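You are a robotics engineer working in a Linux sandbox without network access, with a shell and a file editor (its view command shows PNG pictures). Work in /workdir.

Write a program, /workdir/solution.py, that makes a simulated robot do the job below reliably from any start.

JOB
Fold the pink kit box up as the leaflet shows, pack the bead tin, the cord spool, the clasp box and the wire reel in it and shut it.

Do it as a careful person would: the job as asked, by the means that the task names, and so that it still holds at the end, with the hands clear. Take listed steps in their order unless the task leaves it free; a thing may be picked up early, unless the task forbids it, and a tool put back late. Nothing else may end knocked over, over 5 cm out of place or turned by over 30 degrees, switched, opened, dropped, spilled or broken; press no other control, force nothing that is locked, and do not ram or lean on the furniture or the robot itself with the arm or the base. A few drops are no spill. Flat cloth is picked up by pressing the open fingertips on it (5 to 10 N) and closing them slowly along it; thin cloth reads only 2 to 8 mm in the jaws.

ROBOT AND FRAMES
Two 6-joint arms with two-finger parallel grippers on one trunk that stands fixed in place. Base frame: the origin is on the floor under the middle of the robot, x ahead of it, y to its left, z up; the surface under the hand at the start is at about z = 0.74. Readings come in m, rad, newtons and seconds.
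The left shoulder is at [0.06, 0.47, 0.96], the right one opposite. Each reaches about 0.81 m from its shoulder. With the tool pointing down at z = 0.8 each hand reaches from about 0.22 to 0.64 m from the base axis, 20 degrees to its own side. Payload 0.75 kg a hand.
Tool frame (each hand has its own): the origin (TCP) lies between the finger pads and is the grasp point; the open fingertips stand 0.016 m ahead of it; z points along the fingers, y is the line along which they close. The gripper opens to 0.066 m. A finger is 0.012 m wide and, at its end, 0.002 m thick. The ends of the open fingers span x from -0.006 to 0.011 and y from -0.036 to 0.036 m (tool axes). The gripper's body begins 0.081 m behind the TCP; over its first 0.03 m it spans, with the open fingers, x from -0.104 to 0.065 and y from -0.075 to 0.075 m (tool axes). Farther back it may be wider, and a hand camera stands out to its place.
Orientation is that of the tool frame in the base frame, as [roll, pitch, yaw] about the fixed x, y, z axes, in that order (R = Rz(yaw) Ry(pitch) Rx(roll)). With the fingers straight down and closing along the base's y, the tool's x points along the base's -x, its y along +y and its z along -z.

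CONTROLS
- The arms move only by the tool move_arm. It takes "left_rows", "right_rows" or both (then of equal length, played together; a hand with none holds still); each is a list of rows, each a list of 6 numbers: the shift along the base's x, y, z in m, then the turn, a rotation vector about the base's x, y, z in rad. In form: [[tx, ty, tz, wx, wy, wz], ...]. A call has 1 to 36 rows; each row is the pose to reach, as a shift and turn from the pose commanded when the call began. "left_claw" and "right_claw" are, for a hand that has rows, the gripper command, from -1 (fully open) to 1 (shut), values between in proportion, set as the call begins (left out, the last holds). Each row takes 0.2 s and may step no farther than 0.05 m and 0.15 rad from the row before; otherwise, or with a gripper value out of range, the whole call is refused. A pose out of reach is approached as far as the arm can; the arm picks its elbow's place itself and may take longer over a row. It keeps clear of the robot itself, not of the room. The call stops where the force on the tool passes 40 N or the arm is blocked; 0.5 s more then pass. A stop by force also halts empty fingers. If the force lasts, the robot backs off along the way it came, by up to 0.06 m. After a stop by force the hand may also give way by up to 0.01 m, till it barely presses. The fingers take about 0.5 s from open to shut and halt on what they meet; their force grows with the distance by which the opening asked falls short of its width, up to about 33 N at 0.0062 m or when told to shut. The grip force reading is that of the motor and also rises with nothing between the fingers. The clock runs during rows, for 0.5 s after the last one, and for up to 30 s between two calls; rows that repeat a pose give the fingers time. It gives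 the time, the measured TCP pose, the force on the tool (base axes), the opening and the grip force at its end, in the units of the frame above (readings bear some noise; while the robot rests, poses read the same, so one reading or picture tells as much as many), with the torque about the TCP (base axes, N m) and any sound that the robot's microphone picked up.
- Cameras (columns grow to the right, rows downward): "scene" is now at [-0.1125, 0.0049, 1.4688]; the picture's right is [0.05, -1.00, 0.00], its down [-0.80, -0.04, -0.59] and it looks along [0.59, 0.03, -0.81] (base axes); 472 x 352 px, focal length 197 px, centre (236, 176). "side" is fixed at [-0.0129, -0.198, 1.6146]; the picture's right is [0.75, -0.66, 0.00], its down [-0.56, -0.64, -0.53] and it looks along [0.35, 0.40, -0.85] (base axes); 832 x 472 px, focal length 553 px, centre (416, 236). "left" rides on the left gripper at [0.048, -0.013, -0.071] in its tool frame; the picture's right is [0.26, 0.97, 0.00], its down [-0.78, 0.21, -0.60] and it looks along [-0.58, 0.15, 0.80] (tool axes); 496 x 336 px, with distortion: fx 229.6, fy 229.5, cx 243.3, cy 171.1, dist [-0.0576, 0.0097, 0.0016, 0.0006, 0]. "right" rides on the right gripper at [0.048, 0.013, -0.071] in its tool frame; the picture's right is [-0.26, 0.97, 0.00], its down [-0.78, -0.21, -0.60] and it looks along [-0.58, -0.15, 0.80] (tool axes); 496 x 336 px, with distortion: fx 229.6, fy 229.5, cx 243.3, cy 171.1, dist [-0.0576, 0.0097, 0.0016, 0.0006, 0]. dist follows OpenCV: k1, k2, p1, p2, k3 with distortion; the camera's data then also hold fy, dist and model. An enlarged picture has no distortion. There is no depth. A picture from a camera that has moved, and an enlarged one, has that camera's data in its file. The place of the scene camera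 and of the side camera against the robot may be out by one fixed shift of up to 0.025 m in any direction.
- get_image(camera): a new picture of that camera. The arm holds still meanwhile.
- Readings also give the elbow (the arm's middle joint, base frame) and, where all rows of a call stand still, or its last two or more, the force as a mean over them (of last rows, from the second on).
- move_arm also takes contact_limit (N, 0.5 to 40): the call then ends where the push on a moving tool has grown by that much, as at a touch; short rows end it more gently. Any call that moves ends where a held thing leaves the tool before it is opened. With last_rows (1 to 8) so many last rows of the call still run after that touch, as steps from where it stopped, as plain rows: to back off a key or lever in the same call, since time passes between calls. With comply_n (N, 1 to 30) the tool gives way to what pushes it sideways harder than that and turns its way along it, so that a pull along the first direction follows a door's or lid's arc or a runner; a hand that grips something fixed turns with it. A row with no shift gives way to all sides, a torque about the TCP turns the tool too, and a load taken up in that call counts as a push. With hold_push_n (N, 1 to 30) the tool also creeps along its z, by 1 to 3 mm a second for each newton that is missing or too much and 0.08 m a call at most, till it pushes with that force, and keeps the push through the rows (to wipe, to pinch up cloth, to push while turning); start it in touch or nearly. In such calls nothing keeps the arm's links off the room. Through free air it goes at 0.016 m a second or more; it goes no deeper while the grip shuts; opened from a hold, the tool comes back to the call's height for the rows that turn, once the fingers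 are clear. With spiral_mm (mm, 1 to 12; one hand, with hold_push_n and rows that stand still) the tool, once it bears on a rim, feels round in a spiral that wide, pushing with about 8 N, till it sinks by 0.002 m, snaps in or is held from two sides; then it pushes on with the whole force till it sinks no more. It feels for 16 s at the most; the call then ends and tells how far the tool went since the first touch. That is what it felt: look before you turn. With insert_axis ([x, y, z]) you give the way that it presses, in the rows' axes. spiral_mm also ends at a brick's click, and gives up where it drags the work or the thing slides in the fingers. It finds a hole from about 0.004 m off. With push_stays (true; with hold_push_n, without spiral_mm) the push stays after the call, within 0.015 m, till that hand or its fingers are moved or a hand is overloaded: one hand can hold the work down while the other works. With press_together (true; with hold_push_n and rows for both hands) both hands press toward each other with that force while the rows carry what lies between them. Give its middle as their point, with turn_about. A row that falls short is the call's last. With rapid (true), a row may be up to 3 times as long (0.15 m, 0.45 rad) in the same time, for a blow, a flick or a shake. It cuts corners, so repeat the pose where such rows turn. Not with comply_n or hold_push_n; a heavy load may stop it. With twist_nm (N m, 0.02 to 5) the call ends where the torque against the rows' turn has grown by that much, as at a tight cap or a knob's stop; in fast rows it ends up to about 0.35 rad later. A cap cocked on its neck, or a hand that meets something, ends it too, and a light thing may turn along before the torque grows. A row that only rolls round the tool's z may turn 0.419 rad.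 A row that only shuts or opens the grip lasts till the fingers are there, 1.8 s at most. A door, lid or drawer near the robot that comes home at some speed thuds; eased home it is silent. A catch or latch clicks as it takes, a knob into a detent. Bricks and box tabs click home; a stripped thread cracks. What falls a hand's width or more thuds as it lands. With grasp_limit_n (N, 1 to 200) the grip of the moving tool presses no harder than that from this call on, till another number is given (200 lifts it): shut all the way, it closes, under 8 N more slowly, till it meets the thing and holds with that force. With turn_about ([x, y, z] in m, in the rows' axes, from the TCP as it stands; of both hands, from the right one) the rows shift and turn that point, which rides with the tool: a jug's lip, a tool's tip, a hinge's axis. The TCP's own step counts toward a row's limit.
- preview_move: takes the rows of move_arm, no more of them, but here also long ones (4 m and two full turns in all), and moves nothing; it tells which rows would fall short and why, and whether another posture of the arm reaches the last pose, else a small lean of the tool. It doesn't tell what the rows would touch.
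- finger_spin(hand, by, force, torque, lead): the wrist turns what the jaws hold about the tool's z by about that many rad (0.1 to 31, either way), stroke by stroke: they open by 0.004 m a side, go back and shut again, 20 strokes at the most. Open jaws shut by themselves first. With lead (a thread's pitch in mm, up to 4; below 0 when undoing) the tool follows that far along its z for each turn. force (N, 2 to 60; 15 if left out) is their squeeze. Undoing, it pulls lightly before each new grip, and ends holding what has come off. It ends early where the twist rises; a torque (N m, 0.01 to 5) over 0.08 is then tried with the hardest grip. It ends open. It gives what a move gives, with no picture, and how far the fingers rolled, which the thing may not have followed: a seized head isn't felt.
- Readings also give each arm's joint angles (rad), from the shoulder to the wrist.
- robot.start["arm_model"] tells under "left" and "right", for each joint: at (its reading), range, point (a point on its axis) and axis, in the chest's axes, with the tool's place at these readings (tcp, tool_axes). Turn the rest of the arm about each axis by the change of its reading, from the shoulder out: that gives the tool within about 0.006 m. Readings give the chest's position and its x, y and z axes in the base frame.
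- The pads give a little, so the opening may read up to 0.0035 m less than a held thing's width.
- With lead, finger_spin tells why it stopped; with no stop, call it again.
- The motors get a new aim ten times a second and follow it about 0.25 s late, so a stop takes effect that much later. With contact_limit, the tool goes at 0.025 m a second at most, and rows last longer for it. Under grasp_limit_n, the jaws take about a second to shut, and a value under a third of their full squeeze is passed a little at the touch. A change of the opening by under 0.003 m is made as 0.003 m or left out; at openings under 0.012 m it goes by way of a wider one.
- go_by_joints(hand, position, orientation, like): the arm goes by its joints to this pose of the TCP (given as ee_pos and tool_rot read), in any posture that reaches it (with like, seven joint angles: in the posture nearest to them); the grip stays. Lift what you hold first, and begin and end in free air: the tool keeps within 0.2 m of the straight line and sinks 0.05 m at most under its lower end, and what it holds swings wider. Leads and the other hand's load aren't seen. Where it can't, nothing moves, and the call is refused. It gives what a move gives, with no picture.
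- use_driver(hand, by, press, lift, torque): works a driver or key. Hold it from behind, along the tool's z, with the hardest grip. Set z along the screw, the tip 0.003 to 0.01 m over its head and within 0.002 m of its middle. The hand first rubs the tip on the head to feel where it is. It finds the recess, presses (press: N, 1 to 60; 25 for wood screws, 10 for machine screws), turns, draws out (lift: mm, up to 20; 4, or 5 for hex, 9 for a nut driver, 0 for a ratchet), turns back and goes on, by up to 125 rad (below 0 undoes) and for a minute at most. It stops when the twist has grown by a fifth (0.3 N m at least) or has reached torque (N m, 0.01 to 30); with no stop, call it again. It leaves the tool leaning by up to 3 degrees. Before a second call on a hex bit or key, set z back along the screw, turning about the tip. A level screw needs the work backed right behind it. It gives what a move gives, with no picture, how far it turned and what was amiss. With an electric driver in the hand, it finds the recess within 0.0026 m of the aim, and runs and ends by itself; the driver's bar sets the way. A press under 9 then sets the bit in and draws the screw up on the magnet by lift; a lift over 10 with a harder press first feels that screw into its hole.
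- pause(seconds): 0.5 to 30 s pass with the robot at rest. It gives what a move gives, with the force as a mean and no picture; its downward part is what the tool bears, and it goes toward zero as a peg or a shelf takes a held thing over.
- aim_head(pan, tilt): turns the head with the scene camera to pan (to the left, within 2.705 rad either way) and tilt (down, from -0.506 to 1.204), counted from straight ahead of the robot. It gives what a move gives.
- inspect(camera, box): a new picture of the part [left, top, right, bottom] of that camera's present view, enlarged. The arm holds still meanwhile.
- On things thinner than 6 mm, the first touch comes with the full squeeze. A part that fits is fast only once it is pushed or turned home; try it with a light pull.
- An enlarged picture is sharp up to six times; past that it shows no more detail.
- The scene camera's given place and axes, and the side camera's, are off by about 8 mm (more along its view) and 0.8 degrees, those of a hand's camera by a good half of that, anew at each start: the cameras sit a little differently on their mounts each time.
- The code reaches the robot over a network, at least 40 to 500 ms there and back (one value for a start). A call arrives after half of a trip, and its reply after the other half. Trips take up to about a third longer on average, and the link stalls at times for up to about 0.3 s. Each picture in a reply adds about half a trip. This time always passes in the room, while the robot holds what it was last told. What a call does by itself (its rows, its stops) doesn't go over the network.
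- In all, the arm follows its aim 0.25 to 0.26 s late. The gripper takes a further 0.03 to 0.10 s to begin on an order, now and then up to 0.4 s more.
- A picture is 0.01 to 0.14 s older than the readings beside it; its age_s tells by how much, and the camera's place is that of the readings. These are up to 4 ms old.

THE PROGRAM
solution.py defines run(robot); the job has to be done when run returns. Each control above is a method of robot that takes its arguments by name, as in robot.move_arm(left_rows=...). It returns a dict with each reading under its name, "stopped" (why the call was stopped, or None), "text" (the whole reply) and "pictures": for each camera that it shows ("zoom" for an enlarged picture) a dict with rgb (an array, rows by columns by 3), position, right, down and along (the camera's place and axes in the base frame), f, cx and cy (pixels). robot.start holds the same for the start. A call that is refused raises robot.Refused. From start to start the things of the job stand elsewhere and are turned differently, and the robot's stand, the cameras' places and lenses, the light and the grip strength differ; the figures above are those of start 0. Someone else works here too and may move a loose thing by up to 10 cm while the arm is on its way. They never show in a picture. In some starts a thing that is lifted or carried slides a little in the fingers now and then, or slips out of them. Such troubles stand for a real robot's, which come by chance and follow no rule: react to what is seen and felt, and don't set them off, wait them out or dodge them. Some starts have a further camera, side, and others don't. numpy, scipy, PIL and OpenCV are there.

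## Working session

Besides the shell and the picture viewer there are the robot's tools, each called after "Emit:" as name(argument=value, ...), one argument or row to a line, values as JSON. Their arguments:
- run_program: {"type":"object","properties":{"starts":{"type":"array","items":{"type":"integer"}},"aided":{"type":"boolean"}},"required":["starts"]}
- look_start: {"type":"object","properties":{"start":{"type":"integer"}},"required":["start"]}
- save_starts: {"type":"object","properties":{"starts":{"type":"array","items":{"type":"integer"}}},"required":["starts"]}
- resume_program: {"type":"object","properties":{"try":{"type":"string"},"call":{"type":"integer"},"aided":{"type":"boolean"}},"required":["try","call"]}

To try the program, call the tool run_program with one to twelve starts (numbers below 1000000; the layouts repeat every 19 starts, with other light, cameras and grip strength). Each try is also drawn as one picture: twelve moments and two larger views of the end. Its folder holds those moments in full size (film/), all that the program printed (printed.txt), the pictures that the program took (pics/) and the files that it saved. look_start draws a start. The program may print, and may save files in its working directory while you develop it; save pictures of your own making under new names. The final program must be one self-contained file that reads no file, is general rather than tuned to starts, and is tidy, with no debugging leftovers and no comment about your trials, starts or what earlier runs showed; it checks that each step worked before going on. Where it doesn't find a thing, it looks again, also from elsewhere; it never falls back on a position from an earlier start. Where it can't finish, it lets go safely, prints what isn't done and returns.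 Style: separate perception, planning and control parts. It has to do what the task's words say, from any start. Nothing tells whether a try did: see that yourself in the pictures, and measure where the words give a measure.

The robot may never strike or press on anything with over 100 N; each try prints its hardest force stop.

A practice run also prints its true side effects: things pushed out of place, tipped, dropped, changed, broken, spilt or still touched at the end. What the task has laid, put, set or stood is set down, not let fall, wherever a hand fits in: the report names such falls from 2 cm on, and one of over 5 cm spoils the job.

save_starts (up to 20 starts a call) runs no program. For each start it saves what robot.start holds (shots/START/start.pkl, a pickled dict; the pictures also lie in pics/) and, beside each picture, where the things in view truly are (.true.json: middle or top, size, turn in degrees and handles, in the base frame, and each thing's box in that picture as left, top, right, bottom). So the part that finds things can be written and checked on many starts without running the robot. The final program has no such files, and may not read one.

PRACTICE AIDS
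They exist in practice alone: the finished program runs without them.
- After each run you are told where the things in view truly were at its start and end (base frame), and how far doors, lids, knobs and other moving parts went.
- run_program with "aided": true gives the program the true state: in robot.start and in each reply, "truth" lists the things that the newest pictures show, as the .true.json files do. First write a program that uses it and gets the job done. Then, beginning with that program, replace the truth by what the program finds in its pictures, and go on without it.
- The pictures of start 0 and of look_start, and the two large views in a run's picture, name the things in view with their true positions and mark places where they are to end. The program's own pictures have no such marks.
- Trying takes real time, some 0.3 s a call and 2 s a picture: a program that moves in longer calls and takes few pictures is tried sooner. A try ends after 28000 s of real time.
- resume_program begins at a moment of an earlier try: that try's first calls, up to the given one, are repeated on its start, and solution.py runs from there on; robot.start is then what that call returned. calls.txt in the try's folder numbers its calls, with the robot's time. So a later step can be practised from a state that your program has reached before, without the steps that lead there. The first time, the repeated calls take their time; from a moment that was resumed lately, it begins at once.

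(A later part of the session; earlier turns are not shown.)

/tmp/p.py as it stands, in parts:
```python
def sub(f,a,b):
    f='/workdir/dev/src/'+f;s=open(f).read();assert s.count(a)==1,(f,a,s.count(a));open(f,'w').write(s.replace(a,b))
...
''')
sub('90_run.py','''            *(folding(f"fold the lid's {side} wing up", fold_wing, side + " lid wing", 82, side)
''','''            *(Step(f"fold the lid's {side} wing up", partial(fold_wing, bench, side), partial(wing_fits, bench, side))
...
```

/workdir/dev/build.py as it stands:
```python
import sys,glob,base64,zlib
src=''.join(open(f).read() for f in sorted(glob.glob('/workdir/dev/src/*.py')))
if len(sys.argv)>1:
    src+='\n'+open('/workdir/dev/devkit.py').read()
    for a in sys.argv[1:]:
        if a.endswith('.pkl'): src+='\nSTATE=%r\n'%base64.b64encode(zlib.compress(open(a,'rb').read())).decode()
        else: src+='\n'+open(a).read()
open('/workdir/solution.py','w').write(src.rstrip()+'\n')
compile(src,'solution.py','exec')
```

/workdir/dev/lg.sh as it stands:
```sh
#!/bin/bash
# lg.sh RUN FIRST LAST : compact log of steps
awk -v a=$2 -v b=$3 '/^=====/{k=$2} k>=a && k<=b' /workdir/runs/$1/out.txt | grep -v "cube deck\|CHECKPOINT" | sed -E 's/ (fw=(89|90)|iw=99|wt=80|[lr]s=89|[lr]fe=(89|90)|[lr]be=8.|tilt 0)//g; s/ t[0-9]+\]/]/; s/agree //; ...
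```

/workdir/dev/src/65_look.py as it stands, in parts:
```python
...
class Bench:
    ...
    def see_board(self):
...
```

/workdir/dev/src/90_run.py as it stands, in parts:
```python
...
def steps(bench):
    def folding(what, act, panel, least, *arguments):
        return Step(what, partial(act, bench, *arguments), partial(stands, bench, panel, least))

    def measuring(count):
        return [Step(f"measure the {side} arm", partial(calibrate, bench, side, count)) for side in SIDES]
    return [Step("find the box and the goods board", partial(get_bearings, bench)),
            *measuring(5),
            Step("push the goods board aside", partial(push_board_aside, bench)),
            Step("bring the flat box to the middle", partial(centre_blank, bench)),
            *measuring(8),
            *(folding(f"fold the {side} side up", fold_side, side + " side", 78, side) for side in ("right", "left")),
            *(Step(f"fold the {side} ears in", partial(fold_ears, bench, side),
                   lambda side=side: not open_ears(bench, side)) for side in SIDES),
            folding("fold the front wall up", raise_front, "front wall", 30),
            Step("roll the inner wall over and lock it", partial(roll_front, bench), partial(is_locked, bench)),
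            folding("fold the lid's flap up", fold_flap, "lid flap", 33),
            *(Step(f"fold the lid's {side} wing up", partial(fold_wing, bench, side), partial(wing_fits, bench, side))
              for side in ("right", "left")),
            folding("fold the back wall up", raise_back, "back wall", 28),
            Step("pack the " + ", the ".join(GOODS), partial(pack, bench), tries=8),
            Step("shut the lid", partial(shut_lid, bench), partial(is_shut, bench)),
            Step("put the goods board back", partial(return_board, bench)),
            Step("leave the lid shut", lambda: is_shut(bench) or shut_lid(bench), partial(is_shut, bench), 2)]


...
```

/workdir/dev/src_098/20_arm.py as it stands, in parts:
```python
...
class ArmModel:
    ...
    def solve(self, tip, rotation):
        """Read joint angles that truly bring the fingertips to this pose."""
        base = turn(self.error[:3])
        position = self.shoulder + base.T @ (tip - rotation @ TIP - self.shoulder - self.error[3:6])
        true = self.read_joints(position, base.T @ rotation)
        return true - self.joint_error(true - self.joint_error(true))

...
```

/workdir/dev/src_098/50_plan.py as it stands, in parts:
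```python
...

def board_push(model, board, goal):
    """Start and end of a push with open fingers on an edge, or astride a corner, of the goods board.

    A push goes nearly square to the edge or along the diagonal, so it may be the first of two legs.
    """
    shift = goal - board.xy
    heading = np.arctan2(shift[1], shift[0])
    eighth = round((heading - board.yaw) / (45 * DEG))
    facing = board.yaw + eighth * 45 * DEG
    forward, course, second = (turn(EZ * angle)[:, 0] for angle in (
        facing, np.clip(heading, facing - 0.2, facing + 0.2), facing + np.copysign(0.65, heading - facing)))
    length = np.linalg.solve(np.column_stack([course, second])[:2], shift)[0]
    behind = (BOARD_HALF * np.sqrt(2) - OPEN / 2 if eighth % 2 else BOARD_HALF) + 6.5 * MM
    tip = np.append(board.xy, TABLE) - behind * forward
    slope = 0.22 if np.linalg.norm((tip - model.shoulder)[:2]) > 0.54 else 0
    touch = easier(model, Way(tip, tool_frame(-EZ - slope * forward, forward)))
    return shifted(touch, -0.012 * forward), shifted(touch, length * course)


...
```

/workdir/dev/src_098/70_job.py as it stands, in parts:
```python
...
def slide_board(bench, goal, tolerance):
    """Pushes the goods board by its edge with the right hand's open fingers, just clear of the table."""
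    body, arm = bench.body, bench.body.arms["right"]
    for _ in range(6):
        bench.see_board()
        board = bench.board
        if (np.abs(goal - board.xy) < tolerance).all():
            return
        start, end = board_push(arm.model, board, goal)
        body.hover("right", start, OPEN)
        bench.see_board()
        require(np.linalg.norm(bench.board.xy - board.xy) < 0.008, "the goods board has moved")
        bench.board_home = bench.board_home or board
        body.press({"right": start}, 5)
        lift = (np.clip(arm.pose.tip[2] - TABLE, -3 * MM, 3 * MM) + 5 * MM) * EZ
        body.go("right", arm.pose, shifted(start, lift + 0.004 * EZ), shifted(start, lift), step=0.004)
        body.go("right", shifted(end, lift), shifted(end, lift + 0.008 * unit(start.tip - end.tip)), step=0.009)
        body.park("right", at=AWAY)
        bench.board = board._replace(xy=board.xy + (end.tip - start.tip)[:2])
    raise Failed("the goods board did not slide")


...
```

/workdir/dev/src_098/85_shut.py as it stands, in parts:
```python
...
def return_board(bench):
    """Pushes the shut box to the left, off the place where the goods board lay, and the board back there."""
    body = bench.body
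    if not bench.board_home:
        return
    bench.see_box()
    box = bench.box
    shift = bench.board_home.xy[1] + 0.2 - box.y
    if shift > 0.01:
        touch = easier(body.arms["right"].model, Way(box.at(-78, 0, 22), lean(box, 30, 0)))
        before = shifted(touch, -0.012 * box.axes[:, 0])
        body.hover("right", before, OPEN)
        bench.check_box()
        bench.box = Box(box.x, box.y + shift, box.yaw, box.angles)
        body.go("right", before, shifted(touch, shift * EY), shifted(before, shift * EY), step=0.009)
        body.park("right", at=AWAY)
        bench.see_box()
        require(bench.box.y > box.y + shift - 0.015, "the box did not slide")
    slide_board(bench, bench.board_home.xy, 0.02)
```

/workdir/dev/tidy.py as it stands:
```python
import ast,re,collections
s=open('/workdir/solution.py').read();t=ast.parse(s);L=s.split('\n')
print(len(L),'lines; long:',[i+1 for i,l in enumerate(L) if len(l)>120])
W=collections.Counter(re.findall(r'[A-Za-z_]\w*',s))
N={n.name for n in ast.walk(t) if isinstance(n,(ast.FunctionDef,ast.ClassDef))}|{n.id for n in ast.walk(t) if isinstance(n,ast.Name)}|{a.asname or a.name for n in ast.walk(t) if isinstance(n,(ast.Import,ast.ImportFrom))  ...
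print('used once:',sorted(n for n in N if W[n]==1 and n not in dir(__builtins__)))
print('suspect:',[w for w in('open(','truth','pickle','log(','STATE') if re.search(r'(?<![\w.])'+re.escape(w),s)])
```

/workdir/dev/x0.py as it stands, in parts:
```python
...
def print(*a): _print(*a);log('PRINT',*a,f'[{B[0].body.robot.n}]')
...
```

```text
start 428: the program ran to its end; ended at 1088 s after 552 calls; force stops 0; side effects: none; picture: runs/101_start428/film.png
truly, at the start (base frame, m): pink kit box middle [0.28, 0.178, 0.741], turned -92.0 degrees; bead tin middle [0.354, -0.004, 0.759], turned 81.0 degrees; pink kit box inside top [0.281, 0.178, 0.743], turned -92.0 degrees; cord spool middle [0.341, -0.083, 0.759], turned 81.0 degrees; clasp box middle [0.42, -0.096, 0.759], turned 81.0 degrees; wire reel middle [0.433, -0.017, 0.758], turned 81.0 degrees; goods board middle [0.387, -0.05, 0.745], turned 81.0 degrees; pink kit box back wall middle [0.375, 0.175, 0.741], turned to -0.0 degrees (shut 90.0, open 0.0); pink kit box left back ear middle [0.378, 0.285, 0.741], turned to 0.0 degrees (shut 90.0, open 0.0); pink kit box left side middle [0.284, 0.288, 0.741], turned to 0.0 degrees (shut 90.0, open 0.0); pink kit box lid middle [0.465, 0.172, 0.741], turned to -0.0 degrees (shut 90.0, open 0.0); pink kit box left lid wing middle [0.471, 0.271, 0.741], turned to 0.0 degrees (shut 90.0, open 0.0); pink kit box right back ear middle [0.37, 0.065, 0.741], turned to 0.0 degrees (shut 90.0, open 0.0); pink kit box right side middle [0.276, 0.068, 0.741], turned to 0.0 degrees (shut 90.0, open 0.0); pink kit box front wall middle [0.184, 0.182, 0.741], turned to -0.0 degrees (shut 90.0, open 0.0); pink kit box left front ear middle [0.186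, 0.292, 0.741], turned to -0.0 degrees (shut 90.0, open 0.0)
truly, at the end (base frame, m): pink kit box middle [0.339, 0.148, 0.741], turned -2.0 degrees; bead tin middle [0.307, 0.183, 0.752], turned 171.0 degrees; pink kit box inside top [0.339, 0.149, 0.743], turned -2.0 degrees; cord spool middle [0.303, 0.127, 0.752], turned 171.0 degrees; clasp box middle [0.37, 0.126, 0.752], turned 89.0 degrees; wire reel middle [0.375, 0.183, 0.751], turned 171.0 degrees; pink kit box left back ear middle [0.281, 0.218, 0.765], turned to 89.4 degrees (shut 90.0, open 0.0); pink kit box back wall middle [0.341, 0.22, 0.765], turned to 87.3 degrees (shut 90.0, open 0.0); pink kit box left lid wing middle [0.257, 0.155, 0.771], turned to 89.8 degrees (shut 90.0, open 0.0); pink kit box left side middle [0.252, 0.151, 0.765], turned to 89.2 degrees (shut 90.0, open 0.0); pink kit box lid middle [0.339, 0.155, 0.788], turned to 92.7 degrees (shut 90.0, open 0.0); pink kit box right back ear middle [0.401, 0.214, 0.765], turned to 89.4 degrees (shut 90.0, open 0.0); pink kit box left front ear middle [0.278, 0.081, 0.765], turned to 89.6 degrees (shut 90.0, open 0.0); pink kit box wall top middle [0.336, 0.079, 0.789], turned to 81.9 degrees (shut 90.0, open 0.0); pink kit box lid flap middle [0.336, 0.087, 0.769], turned to 86.8 degrees (shut 90.0, open 0.0); pink kit box right lid wing middle [0.421, 0.149, 0.771], turned to 88.7 degrees (shut 90.0, open 0.0)
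truly, parts that move: pink kit box back wall turns from 90 (shut) to 0 (open) degrees: -0 at the start, -1 to 90.6 on the way, 87.3 at the end; pink kit box left back ear turns from 90 (shut) to 0 (open) degrees: 0 at the start, -26.8 to 144.1 on the way, 89.4 at the end; pink kit box left side turns from 90 (shut) to 0 (open) degrees: 0 at the start, -0.2 to 145.8 on the way, 89.2 at the end; pink kit box lid turns from 90 (shut) to 0 (open) degrees: -0 at the start, -0.1 to 92.7 on the way, 92.7 at the end; pink kit box left lid wing turns from 90 (shut) to 0 (open) degrees: 0 at the start, 0 to 154.9 on the way, 89.8 at the end; pink kit box right back ear turns from 90 (shut) to 0 (open) degrees: 0 at the start, -35.4 to 151.6 on the way, 89.4 at the end; pink kit box right side turns from 90 (shut) to 0 (open) degrees: 0 at the start, 0 to 148.4 on the way, 89.2 at the end; pink kit box front wall turns from 90 (shut) to 0 (open) degrees: -0 at the start, -0 to 91.4 on the way, 89.4 at the end
DONE

start 429: the program ran to its end; ended at 1111 s after 627 calls; force stops 0; side effects: none; picture: runs/101_start429/film.png
truly, at the start (base frame, m): pink kit box middle [0.321, 0.228, 0.741], turned -68.0 degrees; bead tin middle [0.398, -0.135, 0.759], turned -67.0 degrees; pink kit box inside top [0.323, 0.228, 0.743], turned -68.0 degrees; cord spool middle [0.367, -0.061, 0.759], turned -67.0 degrees; clasp box middle [0.293, -0.092, 0.759], turned -67.0 degrees; wire reel middle [0.324, -0.166, 0.758], turned -67.0 degrees; goods board middle [0.345, -0.113, 0.745], turned -67.0 degrees; pink kit box back wall middle [0.41, 0.263, 0.741], turned to -0.0 degrees (shut 90.0, open 0.0); pink kit box right side middle [0.362, 0.125, 0.741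], turned to 0.0 degrees (shut 90.0, open 0.0); pink kit box right back ear middle [0.45, 0.16, 0.741], turned to 0.0 degrees (shut 90.0, open 0.0); pink kit box front wall middle [0.233, 0.193, 0.741], turned to -0.0 degrees (shut 90.0, open 0.0); pink kit box right front ear middle [0.271, 0.089, 0.741], turned to -0.0 degrees (shut 90.0, open 0.0); pink kit box lid middle [0.494, 0.296, 0.741], turned to 0.0 degrees (shut 90.0, open 0.0); pink kit box left side middle [0.281, 0.33, 0.741], turned to 0.0 degrees (shut 90.0, open 0.0); pink kit box right lid wing middle [0.533, 0.204, 0.741], turned to 0.0 degrees (shut 90.0, open 0.0); pink kit box left back ear middle [0.369, 0.365, 0.741], turned to 0.0 degrees (shut 90.0, open 0.0)
truly, at the end (base frame, m): pink kit box middle [0.338, 0.083, 0.741], turned -1.0 degrees; bead tin middle [0.306, 0.059, 0.752], turned 22.0 degrees; pink kit box inside top [0.338, 0.085, 0.743], turned -1.0 degrees; cord spool middle [0.307, 0.113, 0.752], turned 22.0 degrees; clasp box middle [0.373, 0.115, 0.752], turned 89.0 degrees; wire reel middle [0.374, 0.064, 0.751], turned 20.0 degrees; pink kit box left back ear middle [0.279, 0.152, 0.765], turned to 89.4 degrees (shut 90.0, open 0.0); pink kit box back wall middle [0.339, 0.156, 0.765], turned to 87.3 degrees (shut 90.0, open 0.0); goods board middle [0.32, -0.132, 0.745], turned -67.0 degrees; pink kit box right back ear middle [0.399, 0.15, 0.765], turned to 89.4 degrees (shut 90.0, open 0.0); pink kit box lid middle [0.338, 0.09, 0.788], turned to 92.8 degrees (shut 90.0, open 0.0); pink kit box left lid wing middle [0.255, 0.088, 0.771], turned to 88.4 degrees (shut 90.0, open 0.0); pink kit box left side middle [0.251, 0.084, 0.765], turned to 89.2 degrees (shut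 90.0, open 0.0); kit box leaflet middle [0.58, 0.65, 0.873], turned -84.0 degrees; pink kit box right lid wing middle [0.419, 0.086, 0.771], turned to 91.7 degrees (shut 90.0, open 0.0); pink kit box right side middle [0.425, 0.082, 0.765], turned to 89.2 degrees (shut 90.0, open 0.0)
truly, parts that move: pink kit box back wall turns from 90 (shut) to 0 (open) degrees: -0 at the start, -1.6 to 90.6 on the way, 87.3 at the end; pink kit box right side turns from 90 (shut) to 0 (open) degrees: 0 at the start, 0 to 148.7 on the way, 89.2 at the end; pink kit box right back ear turns from 90 (shut) to 0 (open) degrees: 0 at the start, -36.6 to 151.2 on the way, 89.4 at the end; pink kit box front wall turns from 90 (shut) to 0 (open) degrees: -0 at the start, -0 to 91.7 on the way, 89.4 at the end; pink kit box right front ear turns from 90 (shut) to 0 (open) degrees: -0 at the start, -36.6 to 159.3 on the way, 89.6 at the end; pink kit box lid turns from 90 (shut) to 0 (open) degrees: 0 at the start, -0.4 to 92.8 on the way, 92.8 at the end; pink kit box left side turns from 90 (shut) to 0 (open) degrees: 0 at the start, -0.2 to 145.2 on the way, 89.2 at the end; pink kit box right lid wing turns from 90 (shut) to 0 (open) degrees: 0 at the start, 0 to 158.4 on the way, 91.7 at the end
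Trouble trying to put the goods board back: a move was cut short: out of reach
Trouble trying to put the goods board back: a move was cut short: out of reach
Trouble trying to put the goods board back: a move was cut short: out of reach
Trouble trying to put the goods board back: a move was cut short: out of reach
NOT DONE put the goods board back

start 430: the program ran to its end; ended at 1213 s after 561 calls; force stops 0; side effects: none; picture: runs/101_start430/film.png
truly, at the start (base frame, m): pink kit box middle [0.344, 0.076, 0.741], turned -74.0 degrees; bead tin middle [0.42, -0.151, 0.759], turned 10.0 degrees; pink kit box inside top [0.345, 0.076, 0.743], turned -74.0 degrees; cord spool middle [0.341, -0.165, 0.759], turned 10.0 degrees; clasp box middle [0.354, -0.244, 0.759], turned 10.0 degrees; wire reel middle [0.433, -0.23, 0.758], turned 10.0 degrees; pink kit box front wall middle [0.252, 0.05, 0.741], turned to -0.0 degrees (shut 90.0, open 0.0); pink kit box wall top middle [0.226, 0.042, 0.741], turned to -0.0 degrees (shut 90.0, open 0.0); goods board middle [0.387, -0.198, 0.745], turned 10.0 degrees; pink kit box inner wall middle [0.201, 0.035, 0.741], turned to 0.0 degrees (shut 90.0, open 0.0); pink kit box right front ear middle [0.28, -0.057, 0.741], turned to -0.0 degrees (shut 90.0, open 0.0); headscarf middle [0.688, -0.368, 0.766], its own corners [[0.767, -0.313, 0.745], [0.734, -0.389, 0.752], [0.644, -0.508, 0.743], [0.61, -0.32, 0.741]], 26% lying open; pink kit box right side middle [0.374, -0.03, 0.741], turned to 0.0 degrees (shut 90.0, open 0.0); pink kit box left front ear middle [0.22, 0.155, 0.741], turned to -0.0 degrees (shut 90.0, open 0.0); pink kit box left side middle [0.313, 0.182, 0.741], turned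 to 0.0 degrees (shut 90.0, open 0.0); pink kit box back wall middle [0.435, 0.102, 0.741], turned to -0.0 degrees (shut 90.0, open 0.0)
truly, at the end (base frame, m): pink kit box middle [0.346, 0.018, 0.741], turned -2.0 degrees; bead tin middle [0.314, 0.049, 0.752], turned 98.0 degrees; cord spool middle [0.381, 0.048, 0.752], turned 99.0 degrees; clasp box middle [0.379, -0.007, 0.752], turned 88.0 degrees; wire reel middle [0.311, -0.004, 0.751], turned 100.0 degrees; pink kit box left back ear middle [0.288, 0.088, 0.765], turned to 89.5 degrees (shut 90.0, open 0.0); pink kit box back wall middle [0.348, 0.091, 0.765], turned to 87.3 degrees (shut 90.0, open 0.0); pink kit box right back ear middle [0.409, 0.085, 0.765], turned to 89.6 degrees (shut 90.0, open 0.0); pink kit box lid middle [0.347, 0.026, 0.788], turned to 92.7 degrees (shut 90.0, open 0.0); kit box leaflet middle [0.502, 0.527, 0.873], turned -88.0 degrees; pink kit box left lid wing middle [0.264, 0.025, 0.771], turned to 88.0 degrees (shut 90.0, open 0.0); pink kit box left side middle [0.26, 0.021, 0.765], turned to 89.2 degrees (shut 90.0, open 0.0); goods board middle [0.377, -0.207, 0.745], turned 10.0 degrees; pink kit box right lid wing middle [0.428, 0.02, 0.771], turned to 90.6 degrees (shut 90.0, open 0.0); pink kit box right side middle [0.433, 0.016, 0.765], turned to 89.2 degrees (shut 90.0, open 0.0); pink kit box wall top middle [0.345, -0.05, 0.789], turned to 82.4 degrees (shut 90.0, open 0.0)
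truly, parts that move: pink kit box front wall turns from 90 (shut) to 0 (open) degrees: -0 at the start, -0.1 to 91.5 on the way, 89.5 at the end; pink kit box wall top turns from 90 (shut) to 0 (open) degrees: -0 at the start, -0.1 to 98.5 on the way, 82.4 at the end; pink kit box inner wall turns from 90 (shut) to 0 (open) degrees: 0 at the start, 0 to 110.2 on the way, 98 at the end; pink kit box right front ear turns from 90 (shut) to 0 (open) degrees: -0 at the start, -28.4 to 154.9 on the way, 89.6 at the end; pink kit box right side turns from 90 (shut) to 0 (open) degrees: 0 at the start, 0 to 146.9 on the way, 89.2 at the end; pink kit box left front ear turns from 90 (shut) to 0 (open) degrees: -0 at the start, -27.9 to 152.9 on the way, 89.6 at the end; pink kit box left side turns from 90 (shut) to 0 (open) degrees: 0 at the start, -0.2 to 146.6 on the way, 89.2 at the end; pink kit box back wall turns from 90 (shut) to 0 (open) degrees: -0 at the start, -2.1 to 90.6 on the way, 87.3 at the end
DONE
```

```bash
cd /workdir; dev/lg.sh 101_start429 19 20 | grep -v "^ \. \|clearance" | cut -c1-170 | head -30; echo; grep -h ">>" runs/101_*/out.txt | grep -v "heard: click" | sed -E 's/^ +>> [0-9]+ //' | cut -c1-110 | sort | uniq -c | sort -rn | head; grep -H "clearance" runs/101_*/out.txt | grep -v "cube deck" | cut -c10-140 | head
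```

```text
===== 19 put the goods board back [562]
box 319 37 89.1 0.93 err [ 0.5 -0.7] 0.2 [563] bw=87 lbe=90 llw=88 l=93 rbe=90 rlw=92 wt=83
box 319 37 89.1 0.93 err [ 0.6 -0.8] 0.3 [565] iw=96 llw=88 l=93 lf=87 rlw=92 wt=83
box 321 95 88.5 0.93 err [ 0.2 -1. ] -0.0 [568] bw=87 llw=88 l=93 rlw=92 wt=83
board [ 381.7 -370.6] 22 0.93 [0.403, -0.381, 0.745] -67.0 [569]
board [ 381.7 -370.6] 22 0.93 [0.403, -0.381, 0.745] -67.0 [571]
press right z3.2
board [ 301.5 -119.9] 22 0.94 None None [579]
board [ 301. -120.] 22 0.94 None None [581]
board [ 301. -120.] 22 0.92 [0.32, -0.132, 0.745] -67.0 [583]
 >> 585 right hand out of reach, approached as far as the arm can: row 2 (row 2: the arm would meet the robot's body; short by 0.0
PRINT Trouble trying to put the goods board back: a move was cut short: out of reach [585]
 >> 589 right hand out of reach, approached as far as the arm can: row 1 (row 1: the arm would meet the robot's body; short by 0.0
box 321 95 88.5 0.93 err [ 0.2 -1. ] -0.0 [592] bw=87 llw=88 l=93 rlw=92
board [ 301. -120.] 22 0.94 [0.32, -0.132, 0.745] -67.0 [593]
board [ 301. -120.] 22 0.92 [0.32, -0.132, 0.745] -67.0 [595]
 >> 597 right hand out of reach, approached as far as the arm can: row 3 (row 3: the arm would meet the robot's body; short by 0.0
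PRINT Trouble trying to put the goods board back: a move was cut short: out of reach [597]
box 321 95 88.5 0.93 err [ 0.2 -1. ] -0.0 [604] bw=87 llw=88 l=93 rlw=92
board [ 301. -120.] 22 0.94 [0.32, -0.132, 0.745] -67.0 [605]
board [ 301. -120.] 22 0.92 [0.32, -0.132, 0.745] -67.0 [607]
 >> 609 right hand out of reach, approached as far as the arm can: row 3 (row 3: the arm would meet the robot's body; short by 0.0
PRINT Trouble trying to put the goods board back: a move was cut short: out of reach [609]
 >> 613 right hand out of reach, approached as far as the arm can: row 1 (row 1: the arm would meet the robot's body; short by 0.0
box 321 95 88.5 0.93 err [ 0.2 -1. ] -0.0 [616] bw=87 llw=88 l=93 rlw=92
board [ 301. -120.] 22 0.94 [0.32, -0.132, 0.745] -67.0 [617]
board [ 301. -120.] 22 0.92 [0.32, -0.132, 0.745] -67.0 [619]
 >> 621 right hand out of reach, approached as far as the arm can: row 3 (row 3: the arm would meet the robot's body; short by 0.0
PRINT Trouble trying to put the goods board back: a move was cut short: out of reach [621]
 >> 625 right hand out of reach, approached as far as the arm can: row 1 (row 1: the arm would meet the robot's body; short by 0.0

      3 right hand out of reach, approached as far as the arm can: row 3 (row 3: the arm would meet the robot's body; 
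      3 right hand out of reach, approached as far as the arm can: row 1 (row 1: the arm would meet the robot's body; 
      1 stopped in row 2 (right hand): the held thing left the tool; the commanded pose is now the measured one
      1 right hand out of reach, approached as far as the arm can: row 2 (row 2: the arm would meet the robot's body; 
start419/out.txt:   !! clearance -5 right d405 deck-20 call 43 press<g<slide_board<push_board_aside
start419/out.txt:   !! clearance -4 right d405 deck-20 call 44 press<g<slide_board<push_board_aside
start419/out.txt:   !! clearance -4 right d405 deck-20 call 45 press<g<slide_board<push_board_aside
start419/out.txt:   !! clearance -4 right d405 deck-20 call 46 slide_board<push_board_aside<work<run
start419/out.txt:   !! clearance 1 right d405 deck-20 call 47 slide_board<push_board_aside<work<run
start421/out.txt:   !! clearance 0 left rail deck-20 call 216 crease<fold_ears<work<run
start421/out.txt:   !! clearance 1 right rail deck-20 call 254 crease<fold_ears<work<run
```

```bash
cd /workdir; for r in runs/101_*; do echo -n "${r: -3}: "; awk '/^=====/{k=$2} k==3||k==19' $r/out.txt | grep "^board" | sed -E 's/board \[ *(-?[0-9]+)\.?[0-9]* +(-?[0-9]+)\.?[0-9]* *\] (-?[0-9]+).*/\1,\2,\3/' | uniq | tr '\n' ' '; echo; done; grep "^cal" runs/101_start422/out.txt | cut -c1-40
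```

```text
419: 364,-226,42 421,-315,43 425,-397,42 425,-396,42 364,-317,42 365,-231,42 
420: 340,-68,-28 340,-68,-29 409,-363,-26 338,-71,-21 
421: 370,-158,9 390,-401,9 390,-400,9 358,-166,9 
422: 466,-262,1 424,-328,2 424,-327,2 420,-371,3 420,-370,3 420,-370,2 462,-304,2 463,-272,2 
423: 394,-84,16 423,-370,17 413,-392,18 414,-392,18 346,-136,21 346,-137,21 374,-98,23 
424: 405,-100,37 406,-385,36 408,-383,36 408,-109,31 
425: 327,-163,-6 336,-290,-6 386,-375,-5 387,-241,-6 331,-168,-6 
426: 429,-120,-14 409,-391,-14 410,-385,-14 411,-385,-14 451,-133,-15 451,-133,-14 438,-130,-15 
427: 393,-103,14 394,-103,14 409,-370,14 409,-359,13 409,-358,13 375,-116,13 
428: 447,-55,-7 447,-55,-8 455,-404,-6 455,-405,-7 464,-63,-6 
429: 327,-102,22 381,-370,22 301,-119,22 301,-120,22 
430: 394,-218,12 403,-412,12 404,-411,12 384,-228,12 
cal left 0 5 [ 0.  0.  0. -0. -0.  0.  0
cal left 10 10 [ 0.5  0.5 -0.8  0.9  0.6
cal right 5 5 [-0.3 -0.6 -0.3  0.7  0.8 
cal left 18 18 [ 0.8  0.6 -0.8  0.9  0.6
cal right 13 13 [-1.1  0.  -0.2  0.7  0.
```

```bash
cd /workdir; cat dev/sub.py - > /tmp/p.py <<'E'
sub('50_plan.py','def board_push(model, board, goal):','def board_push(model, board, goal, longest):')
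sub('50_plan.py','length = np.linalg.solve(np.column_stack([course, second])[:2], shift)[0]','length = min(np.linalg.solve(np.column_stack([course, second])[:2], shift)[0], longest)')
sub('70_job.py','''    """Pushes the goods board by its edge with the right hand's open fingers, just clear of the table."""
    body, arm = bench.body, bench.body.arms["right"]
    for _ in range(6):''','''    """Pushes the goods board by its edge with the right hand's open fingers, just clear of the table.

    The board strays by up to an eighth of a push's length, so the tolerance sets how long a push may be.
    """
    body, arm = bench.body, bench.body.arms["right"]
    for _ in range(8):''')
sub('70_job.py','board_push(arm.model, board, goal)','board_push(arm.model, board, goal, 8 * np.max(tolerance))')
sub('85_shut.py','''    slide_board(bench, bench.board_home.xy, 0.02)
''','''    slide_board(bench, bench.board_home.xy, 0.02)


def board_is_back(bench):
    bench.see_board()
    return np.linalg.norm(bench.board.xy - (bench.board_home or bench.board).xy) < 0.04
''')
sub('90_run.py','partial(return_board, bench)),','partial(return_board, bench), partial(board_is_back, bench)),')
E
python3 /tmp/p.py; f=$(grep -l "left the tool" runs/101_*/out.txt); echo $f; grep -B2 -A16 "left the tool" $f | grep -v clearance | cut -c1-130; cat dev/src/80_pack.py
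```

```text
runs/101_start423/out.txt
 . 328 roll_front r [-61.1 -29.6  37.2] e[-0.6  0.4  2.8] g43 F[ 1. -0.  8.]
 . 329 roll_front r [-61.6 -28.5  28.9] e[0.5 1.5 3.5] g34 F[ 4. -0.  6.]
   >> 330 stopped in row 2 (right hand): the held thing left the tool; the commanded pose is now the measured one
 . 330 roll_front r [-63.1 -28.5  23.3] e[3.1 1.5 3.6] g23 F[1. 1. 1.]
 . 331 roll_front l [13.6 10.2  3.8] e[-0.  -0.1 -0.1] g0 F[ 3. -2. 22.] r [-64.3 -28.9  21.8] e[1.9 1.1 2. ] g23 F[7. 3. 8.]
 . 332 roll_front r [-63.  -28.3  18.8] e[-0.   1.7  4.8] g23 F[-5. -5.  6.]
 . 333 grip r [-63.7 -28.4  18.4] e[-0.7  1.6  4.4] g21 F[-3. -2. 10.]
grip right 21.1 [333]
   >> 334 heard: click, click
 . 334 lock_wall r [-70.  -28.1  16.8] e[-2.5  1.9  1.8] g8 F[ 5.  8. -1.]
 . 335 grip r [-70.4 -30.5  17.2] e[-2.9 -0.5  2.2] g24 F[-0. -0. -1.]
 . 336 park r [-130.9 -285.4  198.1] e[-0.9 -1.4 -1.9] g24 F[3. 3. 0.]
 . 337 unpress l [12.3 10.5 24.7] e[-1.3  0.2 -4.2] g0 F[ 8. -5. -3.]
 . 338 park l [-147.3  275.   196.2] e[-0.1 -0.7 -3.8] g0 F[ 2. -2. -1.]
 . 339 let_go l [-148.5  276.6  191.7] e[-1.2  1.5 -4.5] g0 F[0. 0. 2.]
 . 340 park l [-149.5  277.1  194.5] e[-2.3  1.4 -5.5] g0 F[ 0. -1. -2.]
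 . 342 let_go r [-132.7 -289.2  196.3] e[-0.8 -2.3 -1.9] g24 F[ 4.  4. -0.]
 . 343 park r [-131.7 -287.3  197.4] e[-1.7 -3.2 -2.6] g24 F[-2. -4. -1.]
box 418 -0 -1.6 agree 0.89 err [ 0.3 -0.3] -0.2 [345 t675] lfe=90 ls=89 rfe=90 rs=89 tilt 0
# ======================================================================== the job: packing

# At this height a good clears the walls even if it has slid down to the very fingertips.
CARRY_HEIGHT = 0.08


def pick(bench, name):
    """Takes a good with the right hand, after a last look from above it; gives its width in the jaws."""
    body, arm = bench.body, bench.body.arms["right"]
    way, width = plan_grasp(arm.model, name, bench.goods, bench.board, bench.box)
    body.hover("right", way, OPEN, 0.062)
    before = bench.goods[name]
    bench.see_good_below(name)
    way = shifted(way, np.append(bench.goods[name].xy - before.xy, 0))
    body.go("right", shifted(way, 0.024 * EZ), step=0.012, gap=width + GRASP_ROOM)
    body.go("right", shifted(way, (way.tip - arm.pose.tip) * [1, 1, 0]), step=0.005)
    require(-5 * MM < body.grip("right", SHUT, 16) - width < 3 * MM, f"the {name} was missed")
    return width


def put(bench, name, width, slot):
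    """Carries the held good over the wall and sets it down in a slot."""
    body, arm = bench.body, bench.body.arms["right"]
    lifted = body.raised("right", CARRY_HEIGHT)
    body.go("right", lifted, step=0.012, carrying=True)
    for _ in range(3):
        way = Way(bench.box.at(*slot, 5), lean(bench.box))
        require(comfortable(arm.model.solve(*way[:2])), "the box has moved out of reach")
        body.go("right", way._replace(tip=np.append(way.tip[:2], lifted.tip[2])), step=0.025, carrying=True)
        require(arm.gap > width - 7 * MM, f"the {name} slipped")
        bench.see_box()
        if np.linalg.norm(bench.box.at(*slot, 5) - way.tip) < 2 * MM:
            break
    way = shifted(way, (way.tip - arm.pose.tip) * [1, 1, 0])
    try:
        body.go("right", shifted(way, 0.018 * EZ), step=0.01, carrying=True)
        body.go("right", way, step=0.003)
        body.grip("right", width + 9 * MM)
    finally:
        body.go("right", body.raised("right", CARRY_HEIGHT), step=0.012)


def unpacked(bench):
    """Looks for the goods; gives those that do not stand in a slot of the box, the nearest to one first."""
    bench.body.park("right", at=AWAY)
    bench.see_box()
    if bench.box.distance(bench.box_at(*PACKING_PLACE)) > 0.07:
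        set_down(bench.body, "left", lift_by_front(bench, "left", PACKING_PLACE))
        bench.body.park(at=AWAY)
        bench.see_box()
    bench.see_goods()
    nearest = {name: row.min() for name, row in slot_distances(bench.box, bench.goods).items()}
    return sorted((name for name in GOODS if nearest[name] > 0.012), key=nearest.get)


def pack(bench):
    bench.see_board()
    for _ in range(2 * len(GOODS)):
        names = unpacked(bench)
        if not names:
            return
        distances = slot_distances(bench.box, bench.goods)
        room = np.min([row for other, row in distances.items() if other != names[0]], axis=0)
        put(bench, names[0], pick(bench, names[0]), SLOTS[np.minimum(room, 0.048).argmax()])
    raise Failed("the goods do not stay in their places")
```

```bash
cd /workdir; cat > dev/margins.py <<'E'
import re,glob,sys
for f in sorted(glob.glob(f'runs/{sys.argv[1]}*/out.txt')):
    T=open(f).read();S=dict((int(m[1]),m[2]) for m in re.finditer(r'===== (\d+) (.*?)(?======|\Z)',T,re.S))
    g=lambda k,p:re.findall(p,S.get(k,''))
    ag=sorted((float(a),k) for k in S for a in g(k,r'box .*agree (\S+)'))[:2]
    tz=g(18,r'tuck_flap l .* r \[.*?\] e\[ *\S+ +\S+ +(\S+?) *\]')
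    print(f[-11:-8],'ear',*g(7,r'grip \w+ (\S+) \[\d+\]'),'sides',g(7,r'rs:(\d+)')[-1],g(8,r'ls:(\d+)')[-1],'ears',*g(9,r'edge \w+ (\S+)')[2:],*g(10,r'edge \w+ (\S+)')[2:],
      'fw',g(11,r'fw:(\d+)')[-1],'lock',len(g(12,r'grip right')),'flap',g(13,r'lf:(\d+)')[-1],'/'+''.join((g(14,r'lf=(\d+)')+g(18,r'lf:\d+.*lf=(\d+)'))[:1]),'wings',*g(14,r'edge \w+ (\S+)'),*g(15,r'edge \w+ (\S+)'),
      'bw',g(16,r'bw:(\d+)')[-1],'lid',*g(18,r' l:(\d+)'),'tuck',*tz,'press',*g(18,r'press right z(\S+)'),'agree',*[f'{a}@{k}' for a,k in ag])
E
python3 dev/margins.py 101
```

```text
419 ear 34.8 sides 86 86 ears 89 85 90 91 fw 51 lock 1 flap 58 /60 wings 91 93 bw 45 lid 70 80 93 tuck 2. 0.9 1.9 press 51.4 agree 0.61@8 0.62@7
420 ear 35.6 sides 86 85 ears 89 85 88 91 fw 52 lock 1 flap 60 /60 wings 92 89 bw 42 lid 68 80 93 tuck 2.4 1.7 1.3 press 52.4 agree 0.64@8 0.69@7
421 ear 34.0 sides 85 84 ears 89 87 90 90 fw 51 lock 1 flap 64 /66 wings 89 93 bw 45 lid 70 80 93 tuck 3.2 2.8 3.1 press 52.4 agree 0.58@8 0.59@7
422 ear 34.0 sides 85 84 ears 89 89 94 91 fw 51 lock 1 flap 65 /66 wings 91 90 bw 44 lid 67 80 93 tuck 1.9 0.6 1.8 press 52.6 agree 0.49@8 0.61@7
423 ear 33.0 sides 84 84 ears 85 87 92 91 fw 52 lock 1 flap 60 /63 wings 91 88 bw 46 lid 67 80 93 tuck 2.3 0.6 1.5 press 52.1 agree 0.52@8 0.56@7
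424 ear 34.5 sides 83 85 ears 82 94 88 95 fw 51 lock 1 flap 56 /60 wings 88 92 bw 45 lid 68 80 93 tuck 2.7 0.2 2.2 press 52.3 agree 0.5@7 0.52@8
425 ear 34.3 sides 85 87 ears 91 89 87 87 fw 52 lock 1 flap 65 /63 wings 90 92 bw 42 lid 70 80 93 tuck 2.5 1.2 1.9 press 50.6 agree 0.65@8 0.69@7
426 ear 33.7 sides 85 85 ears 87 87 91 89 fw 51 lock 1 flap 57 /63 wings 89 90 bw 49 lid 67 80 93 tuck 1.9 1.3 1.2 press 51.8 agree 0.48@8 0.58@7
427 ear 35.2 sides 85 85 ears 91 86 89 90 fw 51 lock 1 flap 63 /63 wings 88 91 bw 44 lid 67 80 93 tuck 2.3 1.5 1.9 press 52.1 agree 0.59@8 0.66@7
428 ear 34.2 sides 86 85 ears 86 87 90 91 fw 52 lock 1 flap 60 /62 wings 89 91 bw 45 lid 68 80 93 tuck 2.9 1.6 2.7 press 52.1 agree 0.61@8 0.63@7
429 ear 33.6 sides 85 83 ears 88 89 91 91 fw 51 lock 1 flap 57 /61 wings 91 88 bw 45 lid 67 80 93 tuck 1.7 1.9 2.8 press 52.8 agree 0.58@8 0.6@7
430 ear 32.9 sides 86 86 ears 89 86 92 89 fw 52 lock 2 flap 63 /63 wings 91 88 bw 42 lid 68 80 93 tuck 1.7 2.1 2.1 press 52.2 agree 0.58@8 0.62@7
```

```bash
cd /workdir; python3 - <<'E'
import re,glob,collections
D=collections.defaultdict(list)
for f in sorted(glob.glob('runs/101*/out.txt')):
    k=0;prev=''
    for l in open(f):
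        if l.startswith('====='): k=int(l.split()[1])
        if l.startswith(' . '): prev=l.split()[2]
        m=re.match(r'box .*agree (\S+) (\w+:)?',l)
        if m: D[k,prev,m[2]].append(float(m[1]))
for k,v in sorted(D.items(),key=lambda kv:min(kv[1]))[:9]: print(k,min(v),sorted(v)[len(v)//2],len(v))
E
python3 dev/build.py; python3 dev/tidy.py; python3 dev/dry.py 0 1 2 3 4 5 6 7 8 9 10 11 12 13 14 15 16 17 18 2>&1 | grep -v "^start" | sed -E 's/ call [0-9]+//; s/clearance -?[0-9]+/clearance/' | sort | uniq -c | sort -rn | head
```

```text
(8, 'hover', None) 0.48 0.77 36
(7, 'hover', None) 0.5 0.74 24
(4, 'park', None) 0.67 0.79 34
(8, 'park', None) 0.71 0.74 12
(13, 'hover', None) 0.71 0.87 24
(4, 'hover', None) 0.72 0.77 22
(16, 'hover', None) 0.72 0.9 36
(14, 'hover', None) 0.73 0.87 24
(7, 'lift_by_ear', None) 0.74 0.79 12
1998 lines; long: []
used once: ['run']
suspect: []
      3    !! clearance right d405 deck-20 press<slide_board<push_board_aside<dry
      2    !! uneasy right [0.89, 1.03, 0.55, -0.03, 1.83, -0.91] 2 of 13 calibrate<dry
      2    !! clearance right d405 deck-20 slide_board<push_board_aside<dry
      1    !! uneasy right [1.04, 1.2, 0.33, -0.08, 1.27, -0.13] 11 of 19 calibrate<dry
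      1    !! uneasy left [-1.09, 0.74, 0.54, -0.07, 1.87, -1.18] 2 of 38 calibrate<dry
      1    !! uneasy left [-1.09, 0.7, 0.48, -0.03, 1.98, -1.14] 1 of 39 calibrate<dry
      1    !! uneasy left [-0.55, 0.39, 1.82, -0.36, 0.78, -2.93] 9 of 27 calibrate<dry
      1    !! clearance right finger1 left body calibrate<dry
      1    !! clearance left body stand-20 hover<get_under<fold_on_lid<fold_wing
```

```bash
cd /workdir; python3 dev/dry.py 0 1 2 3 4 5 6 7 8 9 10 11 12 13 14 15 16 17 18 2>&1 | grep -A6 "finger1 left body\|stand-20" | grep "finger1\|stand\|^start" | head -8; python3 dev/build.py; sed -n 1,40p solution.py; grep -c "pickle\|open(" solution.py
```

```text
   !! clearance -1 right finger1 left body call 2 calibrate<dry
start 0 [0. 0.] calls 401 t 1009
   !! clearance 2 left body stand-20 call 248 hover<get_under<fold_on_lid<fold_wing
start 12 [0. 0.] calls 399 t 1000
start 13 [0. 0.] calls 409 t 1041
start 14 [0. 0.] calls 408 t 1024
start 15 [0. 0.] calls 416 t 1043
start 16 [0. 0.] calls 400 t 1016
"""Folds the pink kit box, packs the four goods in it and shuts it.

Parts: geometry, the arm's model, the box's model, perception, planning, control and the job.
Lengths are in metres and angles in radians unless a name or a comment says otherwise.
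"""
import itertools
import re
from collections import namedtuple
from contextlib import suppress
from functools import partial

import cv2
import numpy as np
from scipy.ndimage import map_coordinates
from scipy.optimize import least_squares
from scipy.spatial import cKDTree
from scipy.spatial.transform import Rotation

# ======================================================================== geometry

MM = 0.001
DEG = np.pi / 180
EX, EY, EZ = np.eye(3)
TABLE = 0.74
SIDES = {"left": 1, "right": -1}
OTHER = {"left": "right", "right": "left"}


class Failed(Exception):
    """A step did not work."""


def require(condition, trouble):
    if not condition:
        raise Failed(trouble)


def unit(v):
    v = np.asarray(v, float)
    return v / np.linalg.norm(v)
0
```

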